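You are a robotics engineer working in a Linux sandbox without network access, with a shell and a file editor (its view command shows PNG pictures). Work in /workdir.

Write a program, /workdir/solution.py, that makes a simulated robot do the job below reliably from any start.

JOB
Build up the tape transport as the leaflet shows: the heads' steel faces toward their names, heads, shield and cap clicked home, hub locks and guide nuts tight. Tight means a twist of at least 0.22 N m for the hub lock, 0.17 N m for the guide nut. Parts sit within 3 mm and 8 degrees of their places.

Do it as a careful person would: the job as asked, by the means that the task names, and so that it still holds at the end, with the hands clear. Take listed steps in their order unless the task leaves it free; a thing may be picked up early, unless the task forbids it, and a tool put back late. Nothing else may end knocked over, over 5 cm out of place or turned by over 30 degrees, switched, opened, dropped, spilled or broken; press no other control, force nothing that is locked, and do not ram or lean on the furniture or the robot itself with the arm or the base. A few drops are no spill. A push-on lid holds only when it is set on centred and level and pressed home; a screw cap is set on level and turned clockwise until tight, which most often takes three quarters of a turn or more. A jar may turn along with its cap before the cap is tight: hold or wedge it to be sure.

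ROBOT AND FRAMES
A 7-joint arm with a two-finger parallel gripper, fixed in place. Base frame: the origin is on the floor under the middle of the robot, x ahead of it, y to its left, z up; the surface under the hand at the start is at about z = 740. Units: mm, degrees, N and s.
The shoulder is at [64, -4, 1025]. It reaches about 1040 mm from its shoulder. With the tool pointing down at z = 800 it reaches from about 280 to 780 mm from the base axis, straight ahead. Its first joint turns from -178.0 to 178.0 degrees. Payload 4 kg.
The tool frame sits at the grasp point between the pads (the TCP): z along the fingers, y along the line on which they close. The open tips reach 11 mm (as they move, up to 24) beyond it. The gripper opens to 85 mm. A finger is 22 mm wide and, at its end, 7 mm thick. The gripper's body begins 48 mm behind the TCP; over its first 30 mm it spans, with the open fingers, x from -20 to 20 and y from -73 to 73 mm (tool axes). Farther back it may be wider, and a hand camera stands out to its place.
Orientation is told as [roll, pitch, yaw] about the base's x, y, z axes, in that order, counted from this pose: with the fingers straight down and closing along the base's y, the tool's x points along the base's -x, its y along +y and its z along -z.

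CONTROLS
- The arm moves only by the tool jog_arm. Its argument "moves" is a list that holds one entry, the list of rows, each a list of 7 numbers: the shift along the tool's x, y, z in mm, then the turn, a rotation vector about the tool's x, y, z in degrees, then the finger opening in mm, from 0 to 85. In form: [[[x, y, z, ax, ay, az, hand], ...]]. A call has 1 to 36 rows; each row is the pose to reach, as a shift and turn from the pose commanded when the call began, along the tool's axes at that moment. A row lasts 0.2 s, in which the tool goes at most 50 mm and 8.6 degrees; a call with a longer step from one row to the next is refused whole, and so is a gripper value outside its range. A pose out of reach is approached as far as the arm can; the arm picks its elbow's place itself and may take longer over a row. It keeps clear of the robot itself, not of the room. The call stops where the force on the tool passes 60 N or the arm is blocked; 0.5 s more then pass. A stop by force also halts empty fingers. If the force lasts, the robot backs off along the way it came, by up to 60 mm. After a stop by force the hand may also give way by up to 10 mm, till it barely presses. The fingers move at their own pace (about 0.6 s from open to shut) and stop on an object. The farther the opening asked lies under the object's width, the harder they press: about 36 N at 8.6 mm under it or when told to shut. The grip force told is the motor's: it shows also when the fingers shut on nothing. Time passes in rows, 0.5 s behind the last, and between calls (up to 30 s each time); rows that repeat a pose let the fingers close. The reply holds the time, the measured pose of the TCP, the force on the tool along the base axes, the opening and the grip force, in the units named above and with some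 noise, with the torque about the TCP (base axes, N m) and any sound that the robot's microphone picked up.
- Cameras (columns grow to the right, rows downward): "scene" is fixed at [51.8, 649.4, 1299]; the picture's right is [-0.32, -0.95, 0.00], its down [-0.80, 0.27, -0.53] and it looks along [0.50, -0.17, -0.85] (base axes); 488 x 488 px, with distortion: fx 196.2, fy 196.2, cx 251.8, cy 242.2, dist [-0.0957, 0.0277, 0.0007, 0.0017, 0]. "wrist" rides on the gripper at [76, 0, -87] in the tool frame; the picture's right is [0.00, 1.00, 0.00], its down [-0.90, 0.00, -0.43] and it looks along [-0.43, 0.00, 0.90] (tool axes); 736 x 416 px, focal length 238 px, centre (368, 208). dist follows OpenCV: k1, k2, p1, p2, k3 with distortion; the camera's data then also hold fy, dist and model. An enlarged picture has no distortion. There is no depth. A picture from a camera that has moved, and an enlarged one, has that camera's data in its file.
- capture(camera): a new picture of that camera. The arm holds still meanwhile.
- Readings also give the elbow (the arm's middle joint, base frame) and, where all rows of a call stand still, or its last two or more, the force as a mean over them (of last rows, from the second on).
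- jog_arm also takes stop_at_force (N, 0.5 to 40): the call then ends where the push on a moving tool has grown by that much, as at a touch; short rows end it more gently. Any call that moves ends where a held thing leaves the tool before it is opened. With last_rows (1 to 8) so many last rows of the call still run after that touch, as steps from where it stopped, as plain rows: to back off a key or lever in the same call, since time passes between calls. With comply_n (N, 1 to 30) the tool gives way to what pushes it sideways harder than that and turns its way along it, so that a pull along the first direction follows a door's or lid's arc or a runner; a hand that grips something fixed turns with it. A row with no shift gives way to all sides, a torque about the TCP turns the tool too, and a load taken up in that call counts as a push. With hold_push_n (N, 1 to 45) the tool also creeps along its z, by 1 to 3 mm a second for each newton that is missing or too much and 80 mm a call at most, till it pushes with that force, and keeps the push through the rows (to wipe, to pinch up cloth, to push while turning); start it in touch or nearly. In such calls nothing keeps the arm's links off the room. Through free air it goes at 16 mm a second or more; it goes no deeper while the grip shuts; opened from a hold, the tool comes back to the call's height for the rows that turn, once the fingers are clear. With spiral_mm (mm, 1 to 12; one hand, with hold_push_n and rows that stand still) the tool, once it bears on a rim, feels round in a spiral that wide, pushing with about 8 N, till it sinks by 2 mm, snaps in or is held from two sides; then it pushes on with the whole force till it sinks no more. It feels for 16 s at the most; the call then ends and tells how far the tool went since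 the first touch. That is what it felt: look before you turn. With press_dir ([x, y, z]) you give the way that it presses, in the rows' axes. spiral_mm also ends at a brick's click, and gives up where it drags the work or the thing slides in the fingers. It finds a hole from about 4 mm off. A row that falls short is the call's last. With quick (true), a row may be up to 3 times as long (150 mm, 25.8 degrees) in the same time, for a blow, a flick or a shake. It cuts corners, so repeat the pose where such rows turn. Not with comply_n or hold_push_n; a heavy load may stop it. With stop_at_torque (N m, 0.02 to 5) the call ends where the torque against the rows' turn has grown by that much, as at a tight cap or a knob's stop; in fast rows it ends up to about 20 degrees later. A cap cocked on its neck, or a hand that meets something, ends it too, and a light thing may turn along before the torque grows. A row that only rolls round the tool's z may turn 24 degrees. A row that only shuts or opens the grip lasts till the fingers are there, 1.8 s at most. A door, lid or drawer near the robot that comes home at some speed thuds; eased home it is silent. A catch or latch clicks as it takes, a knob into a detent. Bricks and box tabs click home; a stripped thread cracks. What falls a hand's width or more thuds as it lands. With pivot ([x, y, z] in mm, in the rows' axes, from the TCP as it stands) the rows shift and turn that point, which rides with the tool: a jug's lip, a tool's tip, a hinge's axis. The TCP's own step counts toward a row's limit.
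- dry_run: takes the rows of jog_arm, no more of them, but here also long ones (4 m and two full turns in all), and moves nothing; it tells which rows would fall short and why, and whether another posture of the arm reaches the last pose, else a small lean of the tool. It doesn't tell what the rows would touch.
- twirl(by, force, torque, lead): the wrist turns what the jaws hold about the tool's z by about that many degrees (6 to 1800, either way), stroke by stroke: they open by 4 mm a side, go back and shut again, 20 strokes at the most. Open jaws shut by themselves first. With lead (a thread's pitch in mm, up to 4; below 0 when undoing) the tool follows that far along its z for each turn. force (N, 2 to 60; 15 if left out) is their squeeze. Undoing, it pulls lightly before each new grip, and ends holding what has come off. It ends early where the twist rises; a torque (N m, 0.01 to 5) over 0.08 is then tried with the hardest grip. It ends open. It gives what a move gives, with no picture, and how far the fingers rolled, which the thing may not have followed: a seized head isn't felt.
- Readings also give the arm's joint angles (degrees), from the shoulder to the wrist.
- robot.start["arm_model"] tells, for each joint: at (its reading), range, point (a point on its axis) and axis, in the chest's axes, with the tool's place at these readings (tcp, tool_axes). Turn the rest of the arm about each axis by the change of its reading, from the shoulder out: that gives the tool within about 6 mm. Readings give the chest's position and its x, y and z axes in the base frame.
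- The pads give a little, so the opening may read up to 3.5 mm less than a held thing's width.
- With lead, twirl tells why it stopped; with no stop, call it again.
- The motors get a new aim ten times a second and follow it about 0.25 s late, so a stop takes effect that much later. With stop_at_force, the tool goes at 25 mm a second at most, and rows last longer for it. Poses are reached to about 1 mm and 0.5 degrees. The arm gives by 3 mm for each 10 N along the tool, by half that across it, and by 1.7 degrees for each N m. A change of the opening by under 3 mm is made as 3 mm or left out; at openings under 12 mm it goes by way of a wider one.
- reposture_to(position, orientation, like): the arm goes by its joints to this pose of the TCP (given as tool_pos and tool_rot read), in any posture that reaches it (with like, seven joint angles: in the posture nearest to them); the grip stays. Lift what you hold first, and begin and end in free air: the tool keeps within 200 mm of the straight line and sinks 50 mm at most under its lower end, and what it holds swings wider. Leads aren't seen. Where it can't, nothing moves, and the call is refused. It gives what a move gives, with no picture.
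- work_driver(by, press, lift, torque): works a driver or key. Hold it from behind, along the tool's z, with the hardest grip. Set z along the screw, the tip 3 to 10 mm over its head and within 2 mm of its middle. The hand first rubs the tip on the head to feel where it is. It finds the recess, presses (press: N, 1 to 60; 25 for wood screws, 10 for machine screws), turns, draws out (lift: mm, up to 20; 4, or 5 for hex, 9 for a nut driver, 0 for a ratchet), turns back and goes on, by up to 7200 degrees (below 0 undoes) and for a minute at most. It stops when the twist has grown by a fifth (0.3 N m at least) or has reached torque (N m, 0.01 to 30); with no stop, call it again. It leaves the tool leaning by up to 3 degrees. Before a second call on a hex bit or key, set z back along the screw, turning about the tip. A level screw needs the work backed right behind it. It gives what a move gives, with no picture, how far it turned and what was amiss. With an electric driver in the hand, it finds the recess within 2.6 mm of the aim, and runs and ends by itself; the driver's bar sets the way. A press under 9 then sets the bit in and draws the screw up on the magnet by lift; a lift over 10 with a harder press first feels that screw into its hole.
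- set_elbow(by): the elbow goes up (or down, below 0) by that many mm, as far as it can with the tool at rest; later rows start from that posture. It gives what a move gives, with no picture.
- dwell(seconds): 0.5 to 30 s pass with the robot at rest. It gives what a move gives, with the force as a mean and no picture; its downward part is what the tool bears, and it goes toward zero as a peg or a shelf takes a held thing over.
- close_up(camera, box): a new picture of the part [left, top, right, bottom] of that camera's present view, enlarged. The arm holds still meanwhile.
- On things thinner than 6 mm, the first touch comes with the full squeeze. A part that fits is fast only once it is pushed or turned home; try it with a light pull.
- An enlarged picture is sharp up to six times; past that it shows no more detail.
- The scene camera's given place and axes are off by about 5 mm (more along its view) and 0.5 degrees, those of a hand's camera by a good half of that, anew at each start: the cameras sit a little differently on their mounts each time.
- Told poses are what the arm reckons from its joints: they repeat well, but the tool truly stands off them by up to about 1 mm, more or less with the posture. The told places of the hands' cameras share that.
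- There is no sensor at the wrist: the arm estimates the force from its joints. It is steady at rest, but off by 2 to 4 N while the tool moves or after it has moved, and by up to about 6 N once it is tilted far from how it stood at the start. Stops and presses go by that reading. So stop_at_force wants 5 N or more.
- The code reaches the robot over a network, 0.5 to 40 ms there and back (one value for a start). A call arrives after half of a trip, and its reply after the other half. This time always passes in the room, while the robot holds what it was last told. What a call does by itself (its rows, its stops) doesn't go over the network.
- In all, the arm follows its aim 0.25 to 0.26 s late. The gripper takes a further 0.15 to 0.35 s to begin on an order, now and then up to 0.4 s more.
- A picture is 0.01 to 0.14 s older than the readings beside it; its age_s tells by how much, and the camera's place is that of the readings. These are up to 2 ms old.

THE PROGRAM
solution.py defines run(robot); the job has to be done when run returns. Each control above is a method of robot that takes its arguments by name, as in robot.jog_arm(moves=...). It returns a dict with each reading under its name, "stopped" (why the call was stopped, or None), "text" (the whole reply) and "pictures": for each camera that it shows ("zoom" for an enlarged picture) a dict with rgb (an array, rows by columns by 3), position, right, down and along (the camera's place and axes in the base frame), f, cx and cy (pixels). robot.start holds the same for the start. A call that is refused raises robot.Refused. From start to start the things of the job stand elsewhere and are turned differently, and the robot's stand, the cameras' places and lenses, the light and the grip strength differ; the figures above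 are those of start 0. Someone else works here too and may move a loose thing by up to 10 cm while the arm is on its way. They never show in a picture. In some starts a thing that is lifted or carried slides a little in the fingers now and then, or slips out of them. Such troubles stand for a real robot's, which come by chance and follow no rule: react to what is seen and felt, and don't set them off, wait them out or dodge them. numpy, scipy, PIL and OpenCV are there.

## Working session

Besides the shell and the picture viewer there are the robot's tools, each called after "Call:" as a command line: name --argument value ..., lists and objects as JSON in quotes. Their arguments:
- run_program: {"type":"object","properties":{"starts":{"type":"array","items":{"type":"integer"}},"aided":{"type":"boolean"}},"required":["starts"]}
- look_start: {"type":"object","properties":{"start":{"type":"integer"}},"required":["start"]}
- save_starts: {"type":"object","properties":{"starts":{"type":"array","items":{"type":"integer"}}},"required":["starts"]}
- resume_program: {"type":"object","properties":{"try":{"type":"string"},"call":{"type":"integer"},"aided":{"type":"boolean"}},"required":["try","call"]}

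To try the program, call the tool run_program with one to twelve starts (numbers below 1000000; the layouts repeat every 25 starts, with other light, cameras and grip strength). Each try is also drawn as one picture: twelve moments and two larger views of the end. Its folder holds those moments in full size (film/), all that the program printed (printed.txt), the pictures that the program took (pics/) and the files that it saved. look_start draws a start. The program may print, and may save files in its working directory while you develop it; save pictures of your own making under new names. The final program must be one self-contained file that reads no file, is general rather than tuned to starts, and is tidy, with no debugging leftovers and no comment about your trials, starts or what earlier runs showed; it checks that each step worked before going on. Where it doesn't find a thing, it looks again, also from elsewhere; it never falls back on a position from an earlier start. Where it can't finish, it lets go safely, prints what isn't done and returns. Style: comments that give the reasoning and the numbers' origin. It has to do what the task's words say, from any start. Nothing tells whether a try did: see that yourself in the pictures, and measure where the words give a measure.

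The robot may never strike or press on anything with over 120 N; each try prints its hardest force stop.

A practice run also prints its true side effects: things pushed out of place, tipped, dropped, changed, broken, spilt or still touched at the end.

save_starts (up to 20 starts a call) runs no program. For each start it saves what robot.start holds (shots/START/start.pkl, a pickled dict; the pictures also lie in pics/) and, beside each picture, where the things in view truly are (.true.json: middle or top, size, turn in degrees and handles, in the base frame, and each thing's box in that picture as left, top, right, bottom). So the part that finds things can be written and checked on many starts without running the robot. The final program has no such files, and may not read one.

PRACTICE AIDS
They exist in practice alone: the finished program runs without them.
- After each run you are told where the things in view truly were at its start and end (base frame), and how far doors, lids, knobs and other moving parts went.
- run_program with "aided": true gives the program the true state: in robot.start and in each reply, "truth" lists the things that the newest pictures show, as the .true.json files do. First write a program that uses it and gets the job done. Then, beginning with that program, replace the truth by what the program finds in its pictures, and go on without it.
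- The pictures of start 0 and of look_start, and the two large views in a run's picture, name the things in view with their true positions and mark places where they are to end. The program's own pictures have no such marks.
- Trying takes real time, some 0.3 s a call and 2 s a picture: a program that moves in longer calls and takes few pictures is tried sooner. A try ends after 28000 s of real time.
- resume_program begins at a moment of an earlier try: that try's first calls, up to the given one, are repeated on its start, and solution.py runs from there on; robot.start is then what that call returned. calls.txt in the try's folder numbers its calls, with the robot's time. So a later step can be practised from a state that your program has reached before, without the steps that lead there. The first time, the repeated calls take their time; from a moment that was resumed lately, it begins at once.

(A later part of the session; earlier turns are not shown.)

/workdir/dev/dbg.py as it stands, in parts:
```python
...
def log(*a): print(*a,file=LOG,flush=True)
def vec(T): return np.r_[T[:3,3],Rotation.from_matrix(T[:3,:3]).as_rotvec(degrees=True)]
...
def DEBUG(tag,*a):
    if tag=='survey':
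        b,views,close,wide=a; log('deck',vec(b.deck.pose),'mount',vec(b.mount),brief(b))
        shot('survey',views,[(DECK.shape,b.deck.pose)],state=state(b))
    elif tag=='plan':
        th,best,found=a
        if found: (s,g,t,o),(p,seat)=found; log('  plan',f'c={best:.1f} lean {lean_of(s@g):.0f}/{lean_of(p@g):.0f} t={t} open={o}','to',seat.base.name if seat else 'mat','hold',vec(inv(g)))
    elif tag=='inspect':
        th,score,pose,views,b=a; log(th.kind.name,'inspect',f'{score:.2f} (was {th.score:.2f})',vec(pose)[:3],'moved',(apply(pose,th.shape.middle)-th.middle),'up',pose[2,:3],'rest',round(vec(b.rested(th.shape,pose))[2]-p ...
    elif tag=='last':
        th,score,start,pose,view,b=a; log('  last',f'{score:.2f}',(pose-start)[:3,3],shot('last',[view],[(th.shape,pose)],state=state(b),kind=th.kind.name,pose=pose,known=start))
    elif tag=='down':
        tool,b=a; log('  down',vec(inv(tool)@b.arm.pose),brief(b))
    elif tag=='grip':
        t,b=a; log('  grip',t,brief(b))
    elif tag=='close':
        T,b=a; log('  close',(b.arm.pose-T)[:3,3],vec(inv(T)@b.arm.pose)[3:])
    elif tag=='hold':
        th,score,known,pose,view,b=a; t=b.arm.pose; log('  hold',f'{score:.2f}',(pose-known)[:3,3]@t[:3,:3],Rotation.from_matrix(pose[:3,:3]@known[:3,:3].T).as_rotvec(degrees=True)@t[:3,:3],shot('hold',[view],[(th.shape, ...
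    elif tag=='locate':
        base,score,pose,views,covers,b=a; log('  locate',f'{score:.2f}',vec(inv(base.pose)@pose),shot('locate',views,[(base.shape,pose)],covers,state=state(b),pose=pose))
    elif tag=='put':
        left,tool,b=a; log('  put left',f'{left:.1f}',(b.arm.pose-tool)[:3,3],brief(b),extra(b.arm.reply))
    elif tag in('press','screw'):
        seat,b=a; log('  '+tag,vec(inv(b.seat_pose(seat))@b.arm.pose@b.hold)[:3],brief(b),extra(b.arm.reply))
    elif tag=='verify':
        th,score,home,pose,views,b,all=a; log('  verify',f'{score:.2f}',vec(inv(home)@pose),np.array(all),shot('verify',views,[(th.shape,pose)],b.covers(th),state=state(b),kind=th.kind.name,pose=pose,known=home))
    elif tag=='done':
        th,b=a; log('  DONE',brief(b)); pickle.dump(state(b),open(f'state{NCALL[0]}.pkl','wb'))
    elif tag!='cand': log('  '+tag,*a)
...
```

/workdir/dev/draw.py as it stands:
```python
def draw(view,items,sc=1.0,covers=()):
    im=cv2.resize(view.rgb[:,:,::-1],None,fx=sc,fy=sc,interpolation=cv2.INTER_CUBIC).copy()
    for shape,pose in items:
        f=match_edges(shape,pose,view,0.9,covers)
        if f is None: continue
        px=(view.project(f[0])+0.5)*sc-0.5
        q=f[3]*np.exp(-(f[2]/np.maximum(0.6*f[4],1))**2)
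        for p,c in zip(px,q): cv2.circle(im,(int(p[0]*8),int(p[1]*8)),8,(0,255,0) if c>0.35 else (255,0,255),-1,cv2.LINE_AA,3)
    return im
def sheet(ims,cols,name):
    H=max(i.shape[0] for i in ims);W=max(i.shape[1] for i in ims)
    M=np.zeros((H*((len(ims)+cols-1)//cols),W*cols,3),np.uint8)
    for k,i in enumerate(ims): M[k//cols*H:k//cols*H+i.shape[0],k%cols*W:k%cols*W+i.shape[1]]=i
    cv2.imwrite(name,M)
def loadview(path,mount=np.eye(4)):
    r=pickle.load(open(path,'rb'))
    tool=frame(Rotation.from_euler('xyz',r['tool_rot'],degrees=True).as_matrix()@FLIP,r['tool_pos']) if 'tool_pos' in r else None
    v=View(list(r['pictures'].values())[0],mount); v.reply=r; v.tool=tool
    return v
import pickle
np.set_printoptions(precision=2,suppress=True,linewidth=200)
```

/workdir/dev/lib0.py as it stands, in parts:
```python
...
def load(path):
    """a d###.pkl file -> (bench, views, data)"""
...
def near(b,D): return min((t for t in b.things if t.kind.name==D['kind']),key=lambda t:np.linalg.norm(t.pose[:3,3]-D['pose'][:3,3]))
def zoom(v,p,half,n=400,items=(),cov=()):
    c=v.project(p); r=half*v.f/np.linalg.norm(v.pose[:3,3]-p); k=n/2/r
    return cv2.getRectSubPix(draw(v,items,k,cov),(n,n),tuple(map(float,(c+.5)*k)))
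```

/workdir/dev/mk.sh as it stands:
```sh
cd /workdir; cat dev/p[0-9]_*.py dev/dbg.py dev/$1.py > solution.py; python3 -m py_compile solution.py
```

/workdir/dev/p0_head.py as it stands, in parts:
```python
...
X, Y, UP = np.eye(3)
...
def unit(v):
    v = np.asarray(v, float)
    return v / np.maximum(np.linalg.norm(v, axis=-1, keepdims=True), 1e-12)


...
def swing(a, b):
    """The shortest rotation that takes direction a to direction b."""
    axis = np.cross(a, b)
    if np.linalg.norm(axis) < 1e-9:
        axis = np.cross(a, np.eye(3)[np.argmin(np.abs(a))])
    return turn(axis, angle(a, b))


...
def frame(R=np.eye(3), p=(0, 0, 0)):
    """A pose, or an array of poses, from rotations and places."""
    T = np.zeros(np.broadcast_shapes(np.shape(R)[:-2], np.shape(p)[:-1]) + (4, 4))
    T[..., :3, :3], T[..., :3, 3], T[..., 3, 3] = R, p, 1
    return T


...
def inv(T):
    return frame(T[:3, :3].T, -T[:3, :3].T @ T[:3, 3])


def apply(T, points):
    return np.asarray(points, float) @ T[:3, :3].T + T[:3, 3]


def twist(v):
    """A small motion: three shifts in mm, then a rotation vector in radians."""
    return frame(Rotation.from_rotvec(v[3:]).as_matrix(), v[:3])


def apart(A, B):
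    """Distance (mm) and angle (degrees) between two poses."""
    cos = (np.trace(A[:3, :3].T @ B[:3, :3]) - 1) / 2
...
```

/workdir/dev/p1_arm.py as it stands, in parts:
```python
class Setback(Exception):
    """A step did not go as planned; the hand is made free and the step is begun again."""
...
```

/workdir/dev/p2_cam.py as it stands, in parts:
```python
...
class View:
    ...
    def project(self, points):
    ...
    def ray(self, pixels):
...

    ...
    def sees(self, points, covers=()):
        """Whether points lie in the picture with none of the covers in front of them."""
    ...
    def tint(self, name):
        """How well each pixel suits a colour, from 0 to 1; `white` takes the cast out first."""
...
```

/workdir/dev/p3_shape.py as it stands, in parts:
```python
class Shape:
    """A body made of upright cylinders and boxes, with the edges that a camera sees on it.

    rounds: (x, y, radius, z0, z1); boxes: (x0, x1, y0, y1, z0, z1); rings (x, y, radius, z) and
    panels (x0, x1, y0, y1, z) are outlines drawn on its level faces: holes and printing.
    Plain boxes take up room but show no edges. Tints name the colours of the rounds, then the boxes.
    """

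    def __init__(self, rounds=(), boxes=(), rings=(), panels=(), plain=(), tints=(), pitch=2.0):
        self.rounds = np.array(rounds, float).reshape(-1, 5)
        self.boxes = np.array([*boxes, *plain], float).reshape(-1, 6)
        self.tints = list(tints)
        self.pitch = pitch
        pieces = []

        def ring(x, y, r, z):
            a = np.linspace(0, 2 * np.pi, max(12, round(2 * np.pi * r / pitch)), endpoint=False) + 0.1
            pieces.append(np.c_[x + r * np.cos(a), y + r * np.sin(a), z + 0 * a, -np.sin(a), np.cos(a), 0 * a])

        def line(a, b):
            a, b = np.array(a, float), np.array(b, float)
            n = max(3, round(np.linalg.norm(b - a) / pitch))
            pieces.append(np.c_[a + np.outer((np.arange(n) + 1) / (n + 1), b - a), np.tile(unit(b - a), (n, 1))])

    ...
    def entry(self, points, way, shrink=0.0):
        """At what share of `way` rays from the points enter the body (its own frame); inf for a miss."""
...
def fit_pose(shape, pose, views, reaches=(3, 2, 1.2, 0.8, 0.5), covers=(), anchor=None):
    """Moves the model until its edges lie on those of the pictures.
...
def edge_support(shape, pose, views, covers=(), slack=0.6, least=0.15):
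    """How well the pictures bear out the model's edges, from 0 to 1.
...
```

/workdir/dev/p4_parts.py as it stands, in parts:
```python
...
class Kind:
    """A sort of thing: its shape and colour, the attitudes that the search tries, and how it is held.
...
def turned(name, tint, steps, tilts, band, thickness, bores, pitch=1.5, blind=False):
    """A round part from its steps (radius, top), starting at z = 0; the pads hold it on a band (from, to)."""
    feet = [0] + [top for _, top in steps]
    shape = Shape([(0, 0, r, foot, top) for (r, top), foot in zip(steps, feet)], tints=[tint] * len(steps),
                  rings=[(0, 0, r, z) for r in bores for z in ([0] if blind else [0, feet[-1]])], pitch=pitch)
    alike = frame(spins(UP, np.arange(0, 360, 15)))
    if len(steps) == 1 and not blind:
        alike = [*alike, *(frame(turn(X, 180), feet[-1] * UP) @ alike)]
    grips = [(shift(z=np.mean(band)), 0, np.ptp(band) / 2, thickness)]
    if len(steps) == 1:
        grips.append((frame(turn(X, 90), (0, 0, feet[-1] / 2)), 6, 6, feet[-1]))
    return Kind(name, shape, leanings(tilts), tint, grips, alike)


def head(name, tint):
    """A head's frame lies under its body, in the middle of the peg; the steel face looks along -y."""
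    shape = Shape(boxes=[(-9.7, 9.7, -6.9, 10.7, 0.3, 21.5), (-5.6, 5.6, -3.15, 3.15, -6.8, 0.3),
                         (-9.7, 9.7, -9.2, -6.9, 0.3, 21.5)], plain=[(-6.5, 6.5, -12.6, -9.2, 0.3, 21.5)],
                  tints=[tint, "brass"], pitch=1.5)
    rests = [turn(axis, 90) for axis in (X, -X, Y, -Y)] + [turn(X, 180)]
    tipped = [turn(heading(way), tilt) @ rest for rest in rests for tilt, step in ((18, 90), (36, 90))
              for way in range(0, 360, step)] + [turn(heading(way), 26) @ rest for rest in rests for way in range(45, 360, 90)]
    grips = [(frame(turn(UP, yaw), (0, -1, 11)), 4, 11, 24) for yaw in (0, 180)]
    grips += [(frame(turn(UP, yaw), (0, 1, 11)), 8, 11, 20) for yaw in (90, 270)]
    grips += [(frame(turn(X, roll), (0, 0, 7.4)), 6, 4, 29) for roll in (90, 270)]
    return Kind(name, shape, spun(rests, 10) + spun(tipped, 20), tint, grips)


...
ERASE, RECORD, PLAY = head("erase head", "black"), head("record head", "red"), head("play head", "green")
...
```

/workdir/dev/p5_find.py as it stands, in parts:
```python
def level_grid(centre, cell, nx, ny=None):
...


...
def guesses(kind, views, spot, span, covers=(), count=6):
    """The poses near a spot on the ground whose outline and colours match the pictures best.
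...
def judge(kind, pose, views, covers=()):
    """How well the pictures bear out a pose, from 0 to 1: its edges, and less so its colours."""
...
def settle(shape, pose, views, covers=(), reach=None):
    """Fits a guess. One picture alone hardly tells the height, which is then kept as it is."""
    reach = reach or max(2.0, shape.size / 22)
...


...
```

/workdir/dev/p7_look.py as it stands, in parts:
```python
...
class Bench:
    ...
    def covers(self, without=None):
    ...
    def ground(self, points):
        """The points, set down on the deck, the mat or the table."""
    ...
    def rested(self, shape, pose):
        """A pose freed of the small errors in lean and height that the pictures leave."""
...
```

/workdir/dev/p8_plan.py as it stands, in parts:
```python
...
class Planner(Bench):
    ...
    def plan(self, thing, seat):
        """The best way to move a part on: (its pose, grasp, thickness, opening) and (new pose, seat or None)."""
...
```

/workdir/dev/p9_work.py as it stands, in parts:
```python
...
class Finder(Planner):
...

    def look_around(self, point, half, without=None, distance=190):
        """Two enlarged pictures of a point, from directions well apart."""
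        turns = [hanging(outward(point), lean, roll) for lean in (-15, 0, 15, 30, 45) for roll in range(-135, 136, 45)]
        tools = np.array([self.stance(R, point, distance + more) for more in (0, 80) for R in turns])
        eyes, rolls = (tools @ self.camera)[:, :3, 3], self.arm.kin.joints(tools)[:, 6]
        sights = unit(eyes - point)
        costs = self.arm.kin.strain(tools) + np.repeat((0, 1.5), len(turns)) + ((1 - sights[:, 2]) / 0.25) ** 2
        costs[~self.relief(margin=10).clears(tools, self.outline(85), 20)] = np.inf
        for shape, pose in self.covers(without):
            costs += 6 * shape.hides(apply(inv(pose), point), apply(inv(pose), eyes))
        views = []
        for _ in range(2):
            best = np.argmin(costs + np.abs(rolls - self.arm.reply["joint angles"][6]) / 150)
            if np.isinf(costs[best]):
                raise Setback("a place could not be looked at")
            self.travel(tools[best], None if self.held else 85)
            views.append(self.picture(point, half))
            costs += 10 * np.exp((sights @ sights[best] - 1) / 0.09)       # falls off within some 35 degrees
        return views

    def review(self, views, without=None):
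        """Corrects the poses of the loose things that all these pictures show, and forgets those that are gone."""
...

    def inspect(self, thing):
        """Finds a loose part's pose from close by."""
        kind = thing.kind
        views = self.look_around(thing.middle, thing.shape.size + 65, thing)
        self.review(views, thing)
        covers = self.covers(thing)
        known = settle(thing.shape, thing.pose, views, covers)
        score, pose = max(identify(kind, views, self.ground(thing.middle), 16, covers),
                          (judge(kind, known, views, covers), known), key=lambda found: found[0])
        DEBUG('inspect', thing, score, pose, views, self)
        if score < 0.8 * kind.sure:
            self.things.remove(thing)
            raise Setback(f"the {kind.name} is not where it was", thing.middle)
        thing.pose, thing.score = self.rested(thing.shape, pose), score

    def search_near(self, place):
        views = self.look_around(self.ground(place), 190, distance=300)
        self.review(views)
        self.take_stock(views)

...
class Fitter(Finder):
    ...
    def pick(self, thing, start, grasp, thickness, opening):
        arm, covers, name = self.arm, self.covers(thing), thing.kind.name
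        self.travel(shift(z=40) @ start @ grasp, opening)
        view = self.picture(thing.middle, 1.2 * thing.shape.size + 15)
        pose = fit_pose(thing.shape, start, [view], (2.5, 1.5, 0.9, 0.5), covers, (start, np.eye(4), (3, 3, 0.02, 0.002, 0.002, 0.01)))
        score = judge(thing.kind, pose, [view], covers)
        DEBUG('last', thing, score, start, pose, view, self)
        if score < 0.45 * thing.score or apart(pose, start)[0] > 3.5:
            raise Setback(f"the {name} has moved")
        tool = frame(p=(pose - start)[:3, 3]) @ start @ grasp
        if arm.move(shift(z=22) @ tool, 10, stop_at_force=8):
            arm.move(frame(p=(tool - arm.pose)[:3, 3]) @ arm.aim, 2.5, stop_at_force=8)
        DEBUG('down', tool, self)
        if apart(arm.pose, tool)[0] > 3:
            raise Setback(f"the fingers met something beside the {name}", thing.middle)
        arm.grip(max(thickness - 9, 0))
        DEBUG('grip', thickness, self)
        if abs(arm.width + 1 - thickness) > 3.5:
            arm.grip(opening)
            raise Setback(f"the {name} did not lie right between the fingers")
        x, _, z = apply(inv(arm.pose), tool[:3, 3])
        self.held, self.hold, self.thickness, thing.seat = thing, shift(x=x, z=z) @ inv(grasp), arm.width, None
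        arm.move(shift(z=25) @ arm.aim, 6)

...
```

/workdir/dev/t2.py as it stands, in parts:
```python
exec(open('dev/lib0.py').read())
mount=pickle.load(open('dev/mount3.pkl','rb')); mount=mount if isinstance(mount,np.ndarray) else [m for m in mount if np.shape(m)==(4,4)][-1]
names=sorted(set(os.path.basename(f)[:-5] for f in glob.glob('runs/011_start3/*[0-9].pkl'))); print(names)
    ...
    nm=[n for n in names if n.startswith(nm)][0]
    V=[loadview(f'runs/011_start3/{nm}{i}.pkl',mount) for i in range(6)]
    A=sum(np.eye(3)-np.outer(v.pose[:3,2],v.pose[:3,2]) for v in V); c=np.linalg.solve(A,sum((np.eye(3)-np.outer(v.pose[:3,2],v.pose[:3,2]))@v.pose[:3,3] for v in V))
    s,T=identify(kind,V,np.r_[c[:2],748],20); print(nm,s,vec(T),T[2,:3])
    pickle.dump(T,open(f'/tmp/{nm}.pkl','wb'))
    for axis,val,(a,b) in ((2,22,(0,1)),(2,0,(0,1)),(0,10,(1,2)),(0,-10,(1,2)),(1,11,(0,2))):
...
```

View /workdir/view/a.png

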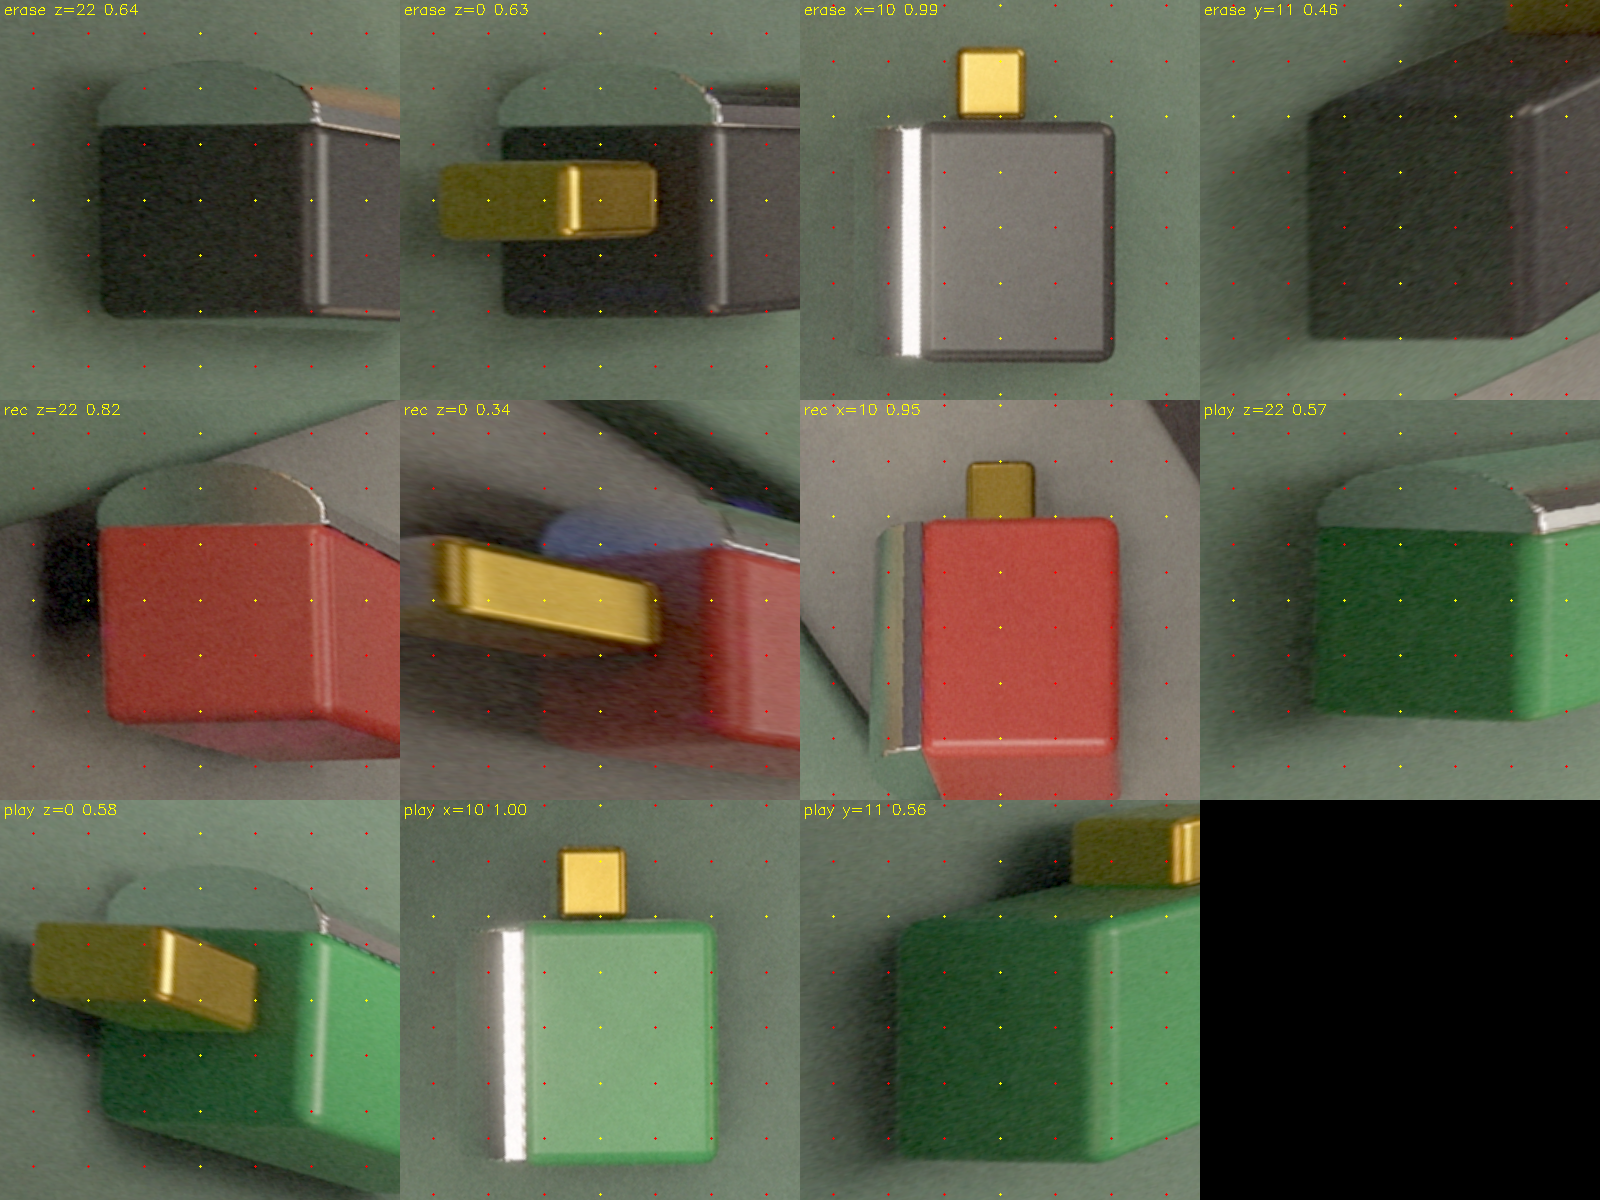

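```bash
cd /workdir; python3 - <<'E'
p='/workdir/dev/p3_shape.py'; s=open(p).read()
s=s.replace("tints=(), pitch=2.0):","tints=(), pitch=2.0, least=3):").replace("n = max(3, round(np.linalg.norm(b - a) / pitch))","n = max(least, round(np.linalg.norm(b - a) / pitch))")
s=s.replace('''Tints name the colours of the rounds, then the boxes.
''','''Tints name the colours of the rounds, then the boxes.
    Edge points lie `pitch` apart, but a straight edge has `least` of them however short it is.
''')
open(p,'w').write(s)
p='/workdir/dev/p4_parts.py'; s=open(p).read()
s=s.replace('''    shape = Shape(boxes=[(-9.7, 9.7, -6.9, 10.7, 0.3, 21.5), (-5.6, 5.6, -3.15, 3.15, -6.8, 0.3),
                         (-9.7, 9.7, -9.2, -6.9, 0.3, 21.5)], plain=[(-6.5, 6.5, -12.6, -9.2, 0.3, 21.5)],
                  tints=[tint, "brass"], pitch=1.5)''','''    shape = Shape(boxes=[(-9.7, 9.7, -6.9, 10.7, 0.3, 21.6), (-5.6, 5.6, -3.15, 3.15, -6.8, 0.3)],
                  plain=[(-8.4, 8.4, -10.2, -6.9, 0.5, 21.4), (-4.5, 4.5, -12.6, -10.2, 0.5, 21.4)],
                  tints=[tint, "brass"], pitch=1.8, least=10)''')
s=s.replace('''the steel face looks along -y."""''','''the steel face looks along -y.

    That face mirrors the mat and shows no clear edges, so it is mostly the peg that tells the attitude.
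    """''')
open(p,'w').write(s)
E
cat > dev/thead.py <<'E'
exec(open('dev/lib0.py').read())
def rank(kind,V,spot,cov=(),count=8):
    P=[settle(kind.shape,p,V,cov) for p in guesses(kind,V,spot,16,cov,count)]
    return [(judge(kind,p,V,cov),edge_support(kind.shape,p,V,cov,.7),p) for p in P]
def show(tag,R,T):
    good=[(round(s,2),round(e,2),i) for i,(s,e,p) in enumerate(R) if apart(p,T)[1]<12]; bad=[(round(s,2),round(e,2),round(apart(p,T)[1])) for s,e,p in R if apart(p,T)[1]>=12]
    print(tag,'right',np.array(max(good,default=())),'wrong',np.array(max(bad,default=())))
mount=pickle.load(open('dev/mount3.pkl','rb')); mount=mount if isinstance(mount,np.ndarray) else [m for m in mount if np.shape(m)==(4,4)][-1]
T=load('runs/025_start13/d010_inspect.pkl')[2]['pose']
for f in ('runs/025_start13/d010_inspect.pkl','runs/027_start13/d001_inspect.pkl'):
    b,V,D=load(f); t=near(b,D); show(f,rank(ERASE,V,b.ground(t.middle),b.covers(t)),T)
for nm,kind in (('erase',ERASE),('rec',RECORD),('play',PLAY)):
    V=[loadview(f'runs/011_start3/{nm}{i}.pkl',mount) for i in range(6)]; T=pickle.load(open(f'/tmp/{nm}.pkl','rb'))
    for i,j in ((0,1),(0,3),(1,4),(2,5),(3,4)): show(f'{nm}{i}{j}',rank(kind,[V[i],V[j]],np.r_[apply(T,kind.shape.middle)[:2],748 if nm!='rec' else 741]),T)
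E
time python3 dev/thead.py
```

```text
runs/025_start13/d010_inspect.pkl right [0.54 0.71 0.  ] wrong [ 0.51  0.6  32.  ]
runs/027_start13/d001_inspect.pkl right [0.53 0.66 0.  ] wrong [ 0.52  0.6  91.  ]
erase01 right [0.55 0.68 0.  ] wrong [  0.4    0.51 177.  ]
erase03 right [0.4  0.68 0.  ] wrong [ 0.3   0.36 77.  ]
erase14 right [0.62 0.63 0.  ] wrong [  0.48   0.5  179.  ]
erase25 right [0.6  0.66 0.  ] wrong [  0.4    0.49 180.  ]
erase34 right [0.43 0.57 0.  ] wrong [ 0.31  0.44 12.  ]
rec01 right [0.51 0.52 2.  ] wrong [ 0.39  0.39 22.  ]
rec03 right [0.42 0.43 2.  ] wrong [  0.38   0.39 134.  ]
rec14 right [0.54 0.54 6.  ] wrong [ 0.43  0.43 14.  ]
rec25 right [0.68 0.68 4.  ] wrong [  0.4    0.43 179.  ]
rec34 right [0.79 0.79 6.  ] wrong [  0.57   0.59 179.  ]
play01 right [0.6 0.6 0. ] wrong [ 0.39  0.4  89.  ]
play03 right [0.66 0.66 0.  ] wrong [ 0.46  0.46 19.  ]
play14 right [0.6 0.6 0. ] wrong [ 0.47  0.47 13.  ]
play25 right [0.57 0.57 0.  ] wrong [  0.43   0.43 176.  ]
play34 right [0.6 0.6 0. ] wrong [  0.5   0.5 179. ]
real	0m22.433s
user	0m23.775s
sys	0m0.643s
```

```bash
cd /workdir; cat > dev/thead.py <<'E'
exec(open('dev/lib0.py').read())
def blotch(shape,pose,views,middle,covers=()):
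    total=[]
    for view in views:
        eye=view.pose[:3,3]; plane=frame(swing(UP,middle-eye),middle)
        grid=apply(plane,level_grid(0,0.5,round(2.4*shape.size)))
        seen=view.sees(grid,covers)&(np.linalg.norm(grid-middle,axis=2)<1.2*shape.size)
        if not seen.any(): continue
        colours=np.log(view.plan(view.rgb,grid)[seen]+15.0)
        colours=colours-0.6*colours.mean(1,keepdims=True)
        origin=apply(inv(pose),eye); rays=apply(inv(pose),grid[seen])-origin
        depth=shape.entry(origin,rays); hit=np.isfinite(depth)
        faces=np.full(len(rays),-1)
        faces[hit]=np.abs(np.repeat(origin+depth[hit,None]*rays[hit],2,1)[:,None]-shape.boxes).reshape(hit.sum(),-1).argmin(1)
        faces[faces>=12]=-1
        for f in np.unique(faces): colours[faces==f]-=np.median(colours[faces==f],0)
        total.append(np.linalg.norm(colours,axis=1).mean())
    return np.mean(total)
def rank(kind,V,spot,cov=(),count=10):
    P=[settle(kind.shape,p,V,cov) for p in guesses(kind,V,spot,16,cov,count)]
    S=[judge(kind,p,V,cov) for p in P]; m=apply(P[np.argmax(S)],kind.shape.middle)
    B=np.array([blotch(kind.shape,p,V,m,cov) for p in P]); return list(zip(S,B/B.min(),P))
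def show(tag,R,T):
    good=[(s/e**3,s,e,i) for i,(s,e,p) in enumerate(R) if apart(p,T)[1]<15]; bad=[(s/e**3,s,e,round(apart(p,T)[1])) for s,e,p in R if apart(p,T)[1]>=15]
    print(tag,'right',np.array(max(good,default=())),'wrong',np.array(max(bad,default=())),'least blotch of wrong',round(min(x[2] for x in bad),2))
if __name__=='__main__':
  mount=pickle.load(open('dev/mount3.pkl','rb')); mount=mount if isinstance(mount,np.ndarray) else [m for m in mount if np.shape(m)==(4,4)][-1]
  T=load('runs/025_start13/d010_inspect.pkl')[2]['pose']
  for f in ('runs/025_start13/d010_inspect.pkl','runs/027_start13/d001_inspect.pkl'):
    b,V,D=load(f); t=near(b,D); show(f,rank(ERASE,V,b.ground(t.middle),b.covers(t)),T)
  for nm,kind in (('erase',ERASE),('rec',RECORD),('play',PLAY)):
    V=[loadview(f'runs/011_start3/{nm}{i}.pkl',mount) for i in range(6)]; T=pickle.load(open(f'/tmp/{nm}.pkl','rb'))
    for i,j in ((0,1),(0,3),(1,4),(2,5),(3,4)): show(f'{nm}{i}{j}',rank(kind,[V[i],V[j]],np.r_[apply(T,kind.shape.middle)[:2],748 if nm!='rec' else 741]),T)
E
time python3 dev/thead.py
```

```text
runs/025_start13/d010_inspect.pkl right [0.54 0.54 1.   0.  ] wrong [  0.4    0.44   1.03 179.  ] least blotch of wrong 1.03
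runs/027_start13/d001_inspect.pkl right [0.53 0.53 1.   0.  ] wrong [  0.42   0.46   1.03 179.  ] least blotch of wrong 1.03
erase01 right [0.55 0.55 1.   0.  ] wrong [  0.39   0.4    1.   177.  ] least blotch of wrong 1.0
erase03 right [0.35 0.4  1.04 0.  ] wrong [  0.24   0.24   1.   179.  ] least blotch of wrong 1.0
erase14 right [0.62 0.62 1.   0.  ] wrong [ 0.3   0.42  1.12 90.  ] least blotch of wrong 1.12
erase25 right [0.6 0.6 1.  0. ] wrong [ 0.26  0.38  1.13 15.  ] least blotch of wrong 1.13
erase34 right [0.43 0.43 1.   0.  ] wrong [ 0.2   0.28  1.12 94.  ] least blotch of wrong 1.12
rec01 right [0.51 0.51 1.   2.  ] wrong [ 0.26  0.39  1.15 22.  ] least blotch of wrong 1.08
rec03 right [0.42 0.42 1.   2.  ] wrong [  0.25   0.34   1.11 168.  ] least blotch of wrong 1.11
rec14 right [0.54 0.54 1.   6.  ] wrong [  0.28   0.34   1.06 179.  ] least blotch of wrong 1.06
rec25 right [0.68 0.68 1.   4.  ] wrong [  0.41   0.49   1.06 179.  ] least blotch of wrong 1.06
rec34 right [0.79 0.79 1.   1.  ] wrong [  0.51   0.57   1.04 179.  ] least blotch of wrong 1.04
play01 right [0.6 0.6 1.  0. ] wrong [ 0.38  0.39  1.01 89.  ] least blotch of wrong 1.0
play03 right [0.66 0.66 1.   0.  ] wrong [ 0.44  0.46  1.02 19.  ] least blotch of wrong 1.01
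play14 right [0.6 0.6 1.  0. ] wrong [ 0.36  0.45  1.08 92.  ] least blotch of wrong 1.08
play25 right [0.57 0.57 1.   0.  ] wrong [ 0.23  0.41  1.21 17.  ] least blotch of wrong 1.19
play34 right [0.6 0.6 1.  0. ] wrong [ 0.33  0.44  1.1  89.  ] least blotch of wrong 1.1
real	0m28.282s
user	0m29.697s
sys	0m0.808s
```

```bash
cd /workdir; cat > dev/t2.py <<'E'
__name__='x'; exec(open('dev/thead.py').read())
mount=pickle.load(open('dev/mount3.pkl','rb')); mount=mount if isinstance(mount,np.ndarray) else [m for m in mount if np.shape(m)==(4,4)][-1]
T=load('runs/025_start13/d010_inspect.pkl')[2]['pose']; b,V,D=load('runs/027_start13/d001_inspect.pkl')
cases=[(ERASE,V,T)]
for nm,kind,(i,j) in (('erase',ERASE,(0,3)),('play',PLAY,(3,4)),('rec',RECORD,(3,4))):
    V=[loadview(f'runs/011_start3/{nm}{i}.pkl',mount) for i in (i,j)]; cases.append((kind,V,pickle.load(open(f'/tmp/{nm}.pkl','rb'))))
ims=[]
import copy
for kind,V,T in cases:
    m=apply(T,kind.shape.middle); R=rank(kind,V,np.r_[m[:2],748 if kind is not RECORD else 741])
    g=max((r for r in R if apart(r[2],T)[1]<15),key=lambda r:r[0])[2]; w=max((r for r in R if apart(r[2],T)[1]>150),key=lambda r:r[0])[2]
    for P in (g,w): ims+=[zoom(v,m,22,280,[(kind.shape,P)]) for v in V]
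    for v in V:
        u=copy.copy(v); u.rgb=(np.dstack([v.tint('brass'),v.tint(kind.tint),0*v.tint('brass')])*255).astype(np.uint8); ims.append(zoom(u,m,22,280))
sheet(ims,6,'view/a.png')
E
python3 dev/t2.py
```

```text
(no output)
```

View /workdir/view/a.png

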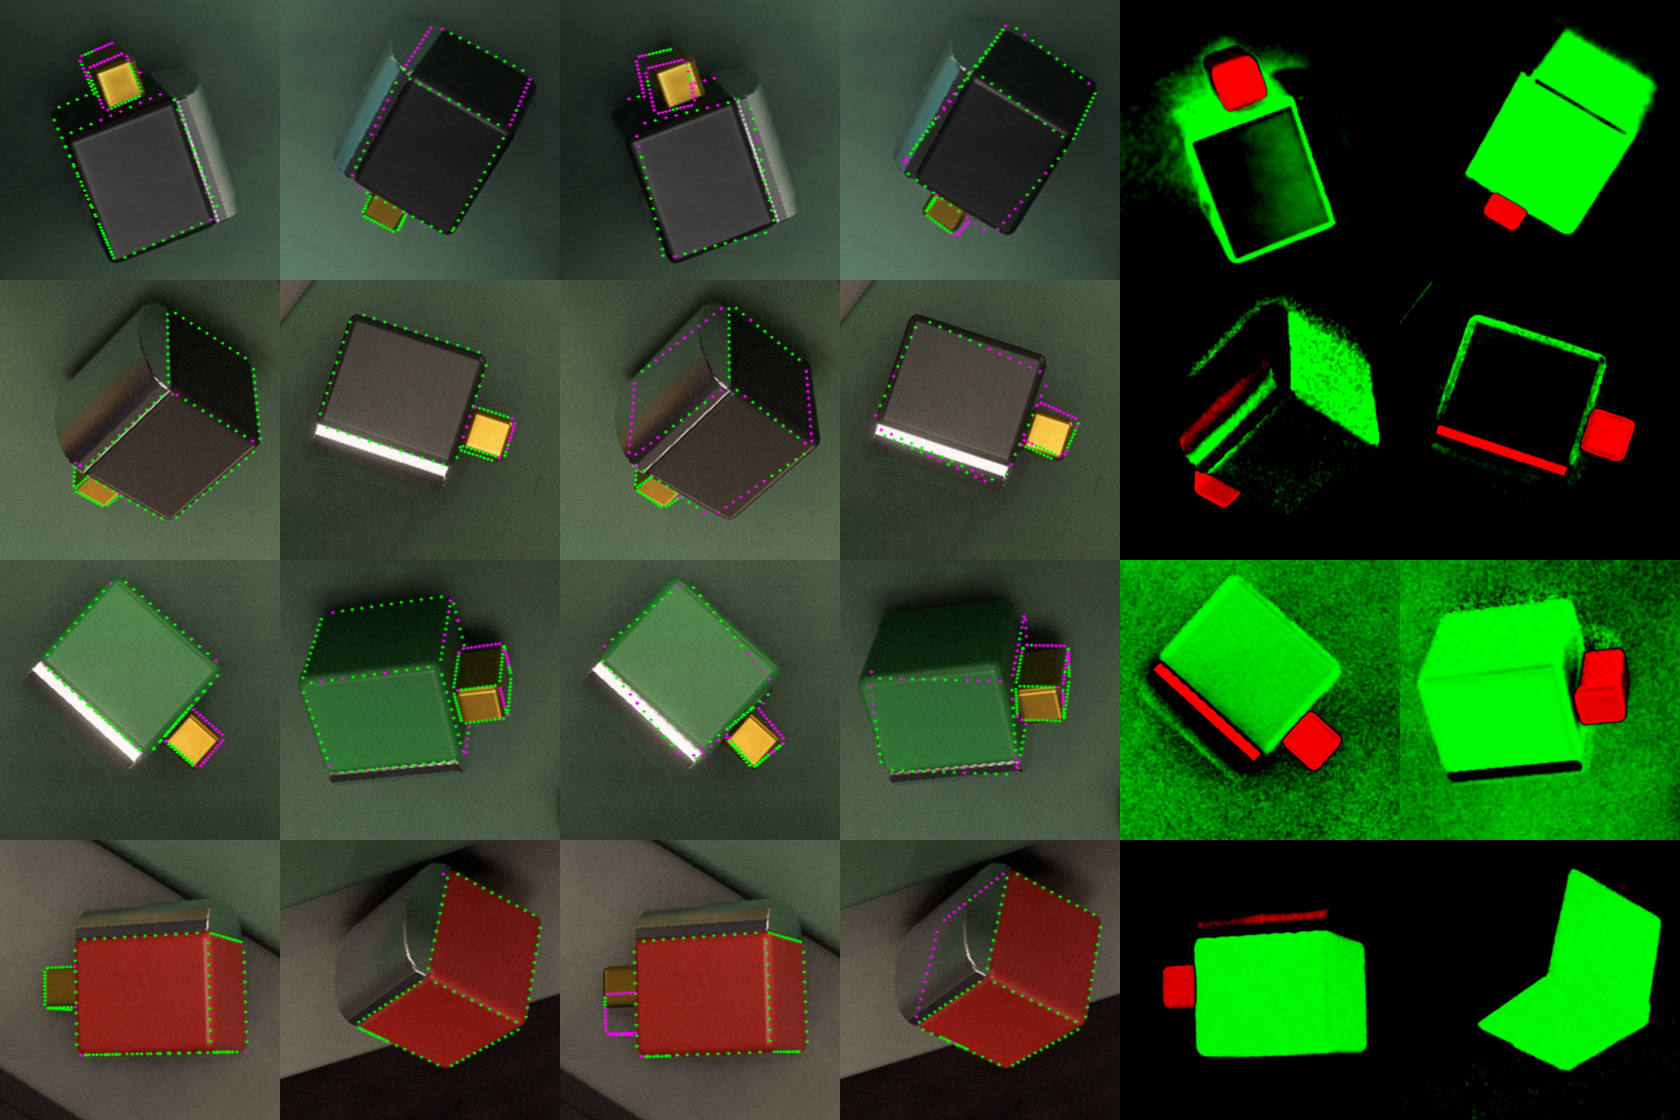

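```bash
cd /workdir; cat > dev/t2.py <<'E'
exec(open('dev/lib0.py').read())
from scipy.optimize import least_squares
mount=pickle.load(open('dev/mount3.pkl','rb')); mount=mount if isinstance(mount,np.ndarray) else [m for m in mount if np.shape(m)==(4,4)][-1]
def sdf(P,lo,hi,r):
    q=np.maximum(lo+r-P,P-hi+r); return np.linalg.norm(np.maximum(q,0),axis=-1)+np.minimum(q.max(-1),0)-r
def contour(v,which,m):
    im=cv2.GaussianBlur(v.rgb.astype(np.float32),(0,0),.8); R,G,B=np.moveaxis(im,-1,0); S=im.sum(2)+20
    f={'red':(R-G)/S-0.13,'brass':np.minimum((G-B)/S-0.11,(R-G)/S+0.012),'green':(G-R)/S-0.13}[which]
    if which=='brass': f=np.minimum(f,0.16-(R-G)/S)
    cs,_=cv2.findContours((cv2.resize(f,None,fx=2,fy=2)>0).astype(np.uint8),cv2.RETR_EXTERNAL,cv2.CHAIN_APPROX_NONE)
    cs=[c for c in cs if len(c)>100 and np.linalg.norm(c[:,0].mean(0)/2-v.project(m))<200]
    return (max(cs,key=cv2.contourArea)[::6,0]+.5)/2-.5 if cs else np.zeros((0,2))
data=[]
for nm,col in (('rec','red'),('play','green')):
    T=pickle.load(open(f'/tmp/{nm}.pkl','rb')); m=apply(T,(0,0,8))
    V=[loadview(f'runs/011_start3/{nm}{i}.pkl',mount) for i in range(6)]
    data.append((T,[(v,v.ray(contour(v,col,m)),v.ray(contour(v,'brass',m)),m) for v in V]))
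for k,(T,items) in enumerate(data):
    def res(x):
        P=inv(T@twist(x[:6]*[1,1,1,.01,.01,.01])); bx,y0,y1,h,px,py,pz,r,r2=x[6:15]; out=[x[15:]*3]
        for i,(v,rb,rp,m) in enumerate(items):
            e=v.pose[:3,3]+v.pose[:3,:2]@x[15+2*i:17+2*i]; t=np.linalg.norm(m-e)+np.arange(-22,22,.25)
            for rays,lo,hi,rr in ((rb,(-bx,y0,0),(bx,y1,h),r),(rp,(-px,-py,-pz),(px,py,0.5),r2)):
                if len(rays): out.append(sdf(apply(P,e+rays[:,None]*t[:,None]),np.array(lo),np.array(hi),rr).min(1))
        return np.concatenate(out)
    x=np.r_[np.zeros(6),10,-7,11,22,5.5,3.2,7,1,.7,np.zeros(12)]
    for s in (1,.3,.12): r=least_squares(res,x,loss='cauchy',f_scale=s,max_nfev=25,diff_step=None); x=r.x
    print(x[:6],'bx,y0,y1,h,px,py,pz,r,r2',x[6:15],np.median(np.abs(r.fun)),np.abs(x[15:]).max())
    pickle.dump(T@twist(x[:6]*[1,1,1,.01,.01,.01]),open(f'/tmp/true{k}.pkl','wb'))
E
time python3 dev/t2.py
```

```text
[-0.87  0.93 -0.77  0.69  7.13 -8.94] bx,y0,y1,h,px,py,pz,r,r2 [   9.48   -6.18   10.61   23.06    5.57    2.21    4.8  -173.26  -33.16] 0.24461504762390973 1.2121577174267857
[ 0.46 -0.64  0.01 -0.94  0.3  -3.48] bx,y0,y1,h,px,py,pz,r,r2 [  9.86  -5.86  10.46  21.4    5.46   2.62   7.14 -15.56 -82.56] 0.15804725501436678 1.5937348605850277
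real	1m24.451s
user	1m34.452s
sys	0m0.156s
```

```bash
cd /workdir; cat > dev/thead.py <<'E'
exec(open('dev/lib0.py').read())
class G(Bench):
    def __init__(s,z): s.z=z
    def ground(s,P): return np.concatenate([P[...,:2],0*P[...,:1]+s.z],-1)
def rank(b,kind,V,spot,cov=(),count=10,mode=0):
    out=[]
    for p in guesses(kind,V,spot,16,cov,count):
        opts=[settle(kind.shape,p,V,cov)]
        if mode:
            opts=[b.rested(kind.shape,q) for q in (p,opts[0])]
            opts=[fit_pose(kind.shape,q,V,(1.5,1,.6),cov,(q,np.eye(4),(3,3,.03,.002,.002,.1))) for q in opts]
        out+=[(judge(kind,q,V,cov),q) for q in opts]
    return out
def show(R,T):
    good=[s for s,p in R if apart(p,T)[1]<15]; bad=[(s,round(apart(p,T)[1])) for s,p in R if apart(p,T)[1]>=15]
    return f'{max(good,default=0):.2f}/{max(bad)[0]:.2f}({max(bad)[1]:3d})'
def variant(kind,strip):
    B=[(-9.7, 9.7, -6.9, 10.7, 0.3, 21.6), (-5.6, 5.6, -3.15, 3.15, -6.8, 0.3)]
    sh=Shape(boxes=B,plain=[(-8.4, 8.4, -10.2, -6.9, 0.5, 21.4), (-4.5, 4.5, -12.6, -10.2, 0.5, 21.4)],tints=kind.shape.tints,pitch=1.8,least=10)
    if strip:
        z=np.linspace(1.5,20.5,10); sh.fixed=np.vstack([sh.fixed]+[np.c_[0*z+x,0*z-9.1,z,0*z,0*z,0*z+1] for x in (-9.4,9.4)])
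    return Kind(kind.name,sh,kind.attitudes,kind.tint)
if __name__=='__main__':
  mount=pickle.load(open('dev/mount3.pkl','rb')); mount=mount if isinstance(mount,np.ndarray) else [m for m in mount if np.shape(m)==(4,4)][-1]
  T=load('runs/025_start13/d010_inspect.pkl')[2]['pose']; cases=[]
  for f in ('runs/025_start13/d010_inspect.pkl','runs/027_start13/d001_inspect.pkl'):
    b,V,D=load(f); t=near(b,D); cases.append((f[5:8],b,ERASE,V,b.ground(t.middle),b.covers(t),T))
  for nm,kind in (('erase',ERASE),('play',PLAY)):
    V=[loadview(f'runs/011_start3/{nm}{i}.pkl',mount) for i in range(6)]; T=pickle.load(open(f'/tmp/{nm}.pkl','rb'))
    for ij in ((0,1),(0,3),(1,4),(2,5),(3,4),(0,1,3,4),(2,3,4,5)): cases.append((nm+str(ij),G(748),kind,[V[i] for i in ij],np.r_[apply(T,kind.shape.middle)[:2],748],(),T))
  for tag,b,kind,V,spot,cov,T in cases[int(sys.argv[1])::2]:
    print(f'{tag:18}',*[show(rank(b,variant(kind,strip),V,spot,cov,mode=mode),T) for strip in (0,1) for mode in (0,1)],sep='   ')
E
time (python3 dev/thead.py 0 > /tmp/a & python3 dev/thead.py 1 > /tmp/b; wait); cat /tmp/a /tmp/b | sort
```

```text
025                  0.54/0.51( 32)   0.53/0.44( 32)   0.54/0.53( 91)   0.52/0.42(179)
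027                  0.53/0.52( 91)   0.53/0.44(179)   0.52/0.51( 91)   0.51/0.48( 32)
erase(0, 1)          0.55/0.40( 93)   0.54/0.41( 90)   0.54/0.38(177)   0.52/0.39(180)
erase(0, 1, 3, 4)    0.47/0.34(180)   0.47/0.33(179)   0.47/0.33(178)   0.46/0.33(180)
erase(0, 3)          0.40/0.30( 77)   0.33/0.29( 78)   0.38/0.30( 81)   0.32/0.33( 81)
erase(1, 4)          0.62/0.48(179)   0.60/0.49(180)   0.62/0.47(180)   0.59/0.47(179)
erase(2, 3, 4, 5)    0.49/0.35(179)   0.47/0.36(180)   0.48/0.34(178)   0.48/0.35(179)
erase(2, 5)          0.60/0.40(180)   0.58/0.40(180)   0.59/0.38(180)   0.57/0.40(180)
erase(3, 4)          0.43/0.31(175)   0.43/0.32(175)   0.43/0.32(175)   0.43/0.32(174)
play(0, 1)           0.60/0.39( 89)   0.56/0.39( 87)   0.59/0.39( 15)   0.58/0.38( 86)
play(0, 1, 3, 4)     0.52/0.40(178)   0.50/0.39(178)   0.50/0.39(178)   0.51/0.39(178)
play(0, 3)           0.66/0.46( 19)   0.69/0.46( 19)   0.65/0.43( 84)   0.68/0.42(178)
play(1, 4)           0.60/0.46(175)   0.57/0.45(178)   0.60/0.44(175)   0.57/0.44(178)
play(2, 3, 4, 5)     0.59/0.45(178)   0.58/0.44(178)   0.58/0.43(178)   0.59/0.43(178)
play(2, 5)           0.57/0.43(176)   0.60/0.42(178)   0.57/0.42(176)   0.60/0.41(178)
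play(3, 4)           0.60/0.50(179)   0.58/0.50(178)   0.61/0.49(179)   0.59/0.49(178)
real	1m13.981s
user	2m21.532s
sys	0m3.696s
```

```bash
cd /workdir; python3 - <<'E'
p='/workdir/dev/p9_work.py'; s=open(p).read()
old=s[s.index("    def inspect(self"):s.index("    def search_near")]
new='''    def rank(self, thing, views):
        """The ways in which a part may lie at its place, as (score, pose), best first."""
        kind, shape, covers, ranked = thing.kind, thing.shape, self.covers(thing), []
        for guess in (thing.pose, *guesses(kind, views, self.ground(thing.middle), 16, covers, 4 if kind.round else 10)):
            free = settle(shape, guess, views, covers)
            pose = self.rested(shape, free)
            pose = fit_pose(shape, pose, views, (1.5, 1, 0.6), covers, (pose, np.eye(4), RESTING))
            ranked += [(judge(kind, pose, views, covers), pose), (0.85 * judge(kind, free, views, covers), free)]
        return sorted(ranked, key=lambda found: -found[0])

    def inspect(self, thing):
        """Finds a loose part's pose from close by, from more and more sides until no other pose comes near it."""
        kind, views = thing.kind, []
        for _ in range(3):
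            views += self.look_around(thing.middle, thing.shape.size + 60, thing, earlier=views)
            self.review(views[-2:], thing)
            (score, pose), *others = self.rank(thing, views)
            rival = max((other for other, T in others if min(apart(T, U)[1] for U in pose @ kind.alike) > 25), default=0)
            DEBUG('inspect', thing, score, pose, views, self, rival)
            if score < 0.7 * kind.sure:
                self.things.remove(thing)
                raise Setback(f"the {kind.name} is not where it was", thing.middle)
            if score > 1.25 * rival:
                break
        thing.pose, thing.score = pose, score

'''
s=s.replace(old,new)
s=s.replace('''without=None, distance=190):
        """Two enlarged pictures of a point, from directions well apart."""''','''without=None, distance=190, earlier=()):
        """Two enlarged pictures of a point, from directions well apart, also from those of earlier ones."""''')
s=s.replace('''            best = np.argmin(costs + np.abs(rolls - self.arm.reply["joint angles"][6]) / 150)
''','''            again = sum(10 * np.exp((sights @ unit(view.pose[:3, 3] - point) - 1) / 0.09) for view in (*earlier, *views))
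            best = np.argmin(costs + again + np.abs(rolls - self.arm.reply["joint angles"][6]) / 150)
''').replace('''            costs += 10 * np.exp((sights @ sights[best] - 1) / 0.09)       # falls off within some 35 degrees
''','')
s=s.replace("(start, np.eye(4), (3, 3, 0.02, 0.002, 0.002, 0.01))","(start, np.eye(4), RESTING)")
s='''# What is known before a fit, as spreads along and about three axes (mm, radians). They are set about ten
# times tighter than the true doubt, as the many points of one edge don't err independently.
RESTING = (3, 3, 0.02, 0.002, 0.002, 0.05)         # on the ground: free to slide and turn there


'''+s
s=s.replace("abs(arm.width + 1 - thickness) > 3.5","not -3.5 < arm.width - thickness < 2")
open(p,'w').write(s)
p='/workdir/dev/dbg.py'; s=open(p).read()
s=s.replace("th,score,pose,views,b=a; log(th.kind.name,'inspect',f'{score:.2f} (was {th.score:.2f})'","th,score,pose,views,b,rival=a; log(th.kind.name,'inspect',len(views),f'{score:.2f} rival {rival:.2f} (was {th.score:.2f})'").replace("'rest',round(vec(b.rested(th.shape,pose))[2]-pose[2,3],1),","")
open(p,'w').write(s)
p='/workdir/dev/p3_shape.py'; s=open(p).read()
s=s.replace("max(12, round(2 * np.pi * r / pitch))","max(4 * least, round(2 * np.pi * r / pitch))").replace("but a straight edge has `least` of them however short it is.","but a straight edge has `least` of them, and a ring four times as many.")
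open(p,'w').write(s)
p='/workdir/dev/p4_parts.py'; s=open(p).read()
s=s.replace("else [0, feet[-1]])], pitch=pitch)","else [0, feet[-1]])], pitch=pitch,\n                  least=12 if blind else 3)")
open(p,'w').write(s)
E
sh dev/mk.sh e6
```

```text
(no output)
```

Call:
resume_program --try "runs/025_start13" --call 175

```text
start 13: the program ran to its end; ended at 768 s after 89 calls; force stops 0; side effects: none; picture: runs/028_start13/film.png
truly, at the start (base frame, mm): transport deck middle [520.0, 366.0, 794.0], turned -42.0 degrees; reel table middle [382.0, 587.0, 758.0], turned -45.0 degrees; hub adaptor middle [308.0, 688.0, 763.0], turned -102.0 degrees; guide flange middle [307.0, 467.0, 752.0], turned -150.0 degrees; guide flange middle [272.0, 579.0, 752.0], turned -71.0 degrees; guide sleeve middle [133.0, 598.0, 756.0], turned 152.0 degrees; reel table middle [794.0, 265.0, 758.0], turned 43.0 degrees; hub adaptor middle [825.0, 144.0, 763.0], turned -45.0 degrees; guide flange middle [657.0, 127.0, 752.0], turned -174.0 degrees; guide flange middle [914.0, 63.0, 744.0], turned 56.0 degrees; guide sleeve middle [891.0, 178.0, 752.0], turned 137.0 degrees; pinch roller middle [761.0, -24.0, 755.0], turned -178.0 degrees; hub lock middle [113.0, 553.0, 756.0], turned -58.0 degrees; guide nut middle [199.0, 647.0, 754.0], turned -165.0 degrees; hub lock middle [736.0, 177.0, 756.0], turned -15.0 degrees; guide nut middle [822.0, -40.0, 746.0], turned -16.0 degrees
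truly, at the end (base frame, mm): transport deck middle [520.0, 366.0, 794.0], turned -42.0 degrees; reel table middle [491.0, 482.0, 801.0], turned -57.0 degrees; hub adaptor middle [491.0, 482.0, 812.0], turned -129.0 degrees; guide flange middle [307.0, 467.0, 752.0], turned -150.0 degrees; guide flange middle [272.0, 579.0, 752.0], turned -71.0 degrees; guide sleeve middle [133.0, 598.0, 756.0], turned 152.0 degrees; reel table middle [639.0, 348.0, 801.0], turned 46.0 degrees; hub adaptor middle [639.0, 348.0, 812.0], turned -28.0 degrees; guide flange middle [657.0, 127.0, 752.0], turned -174.0 degrees; guide flange middle [914.0, 63.0, 744.0], turned 56.0 degrees; guide sleeve middle [891.0, 178.0, 752.0], turned 136.0 degrees; hub lock middle [490.0, 482.0, 835.0], turned -112.0 degrees; guide nut middle [199.0, 647.0, 754.0], turned -165.0 degrees; hub lock middle [639.0, 348.0, 835.0], turned -8.0 degrees; black erase head middle [452.0, 415.0, 802.0], turned -28.0 degrees; red record head middle [228.0, 355.0, 752.0], turned -149.0 degrees
```

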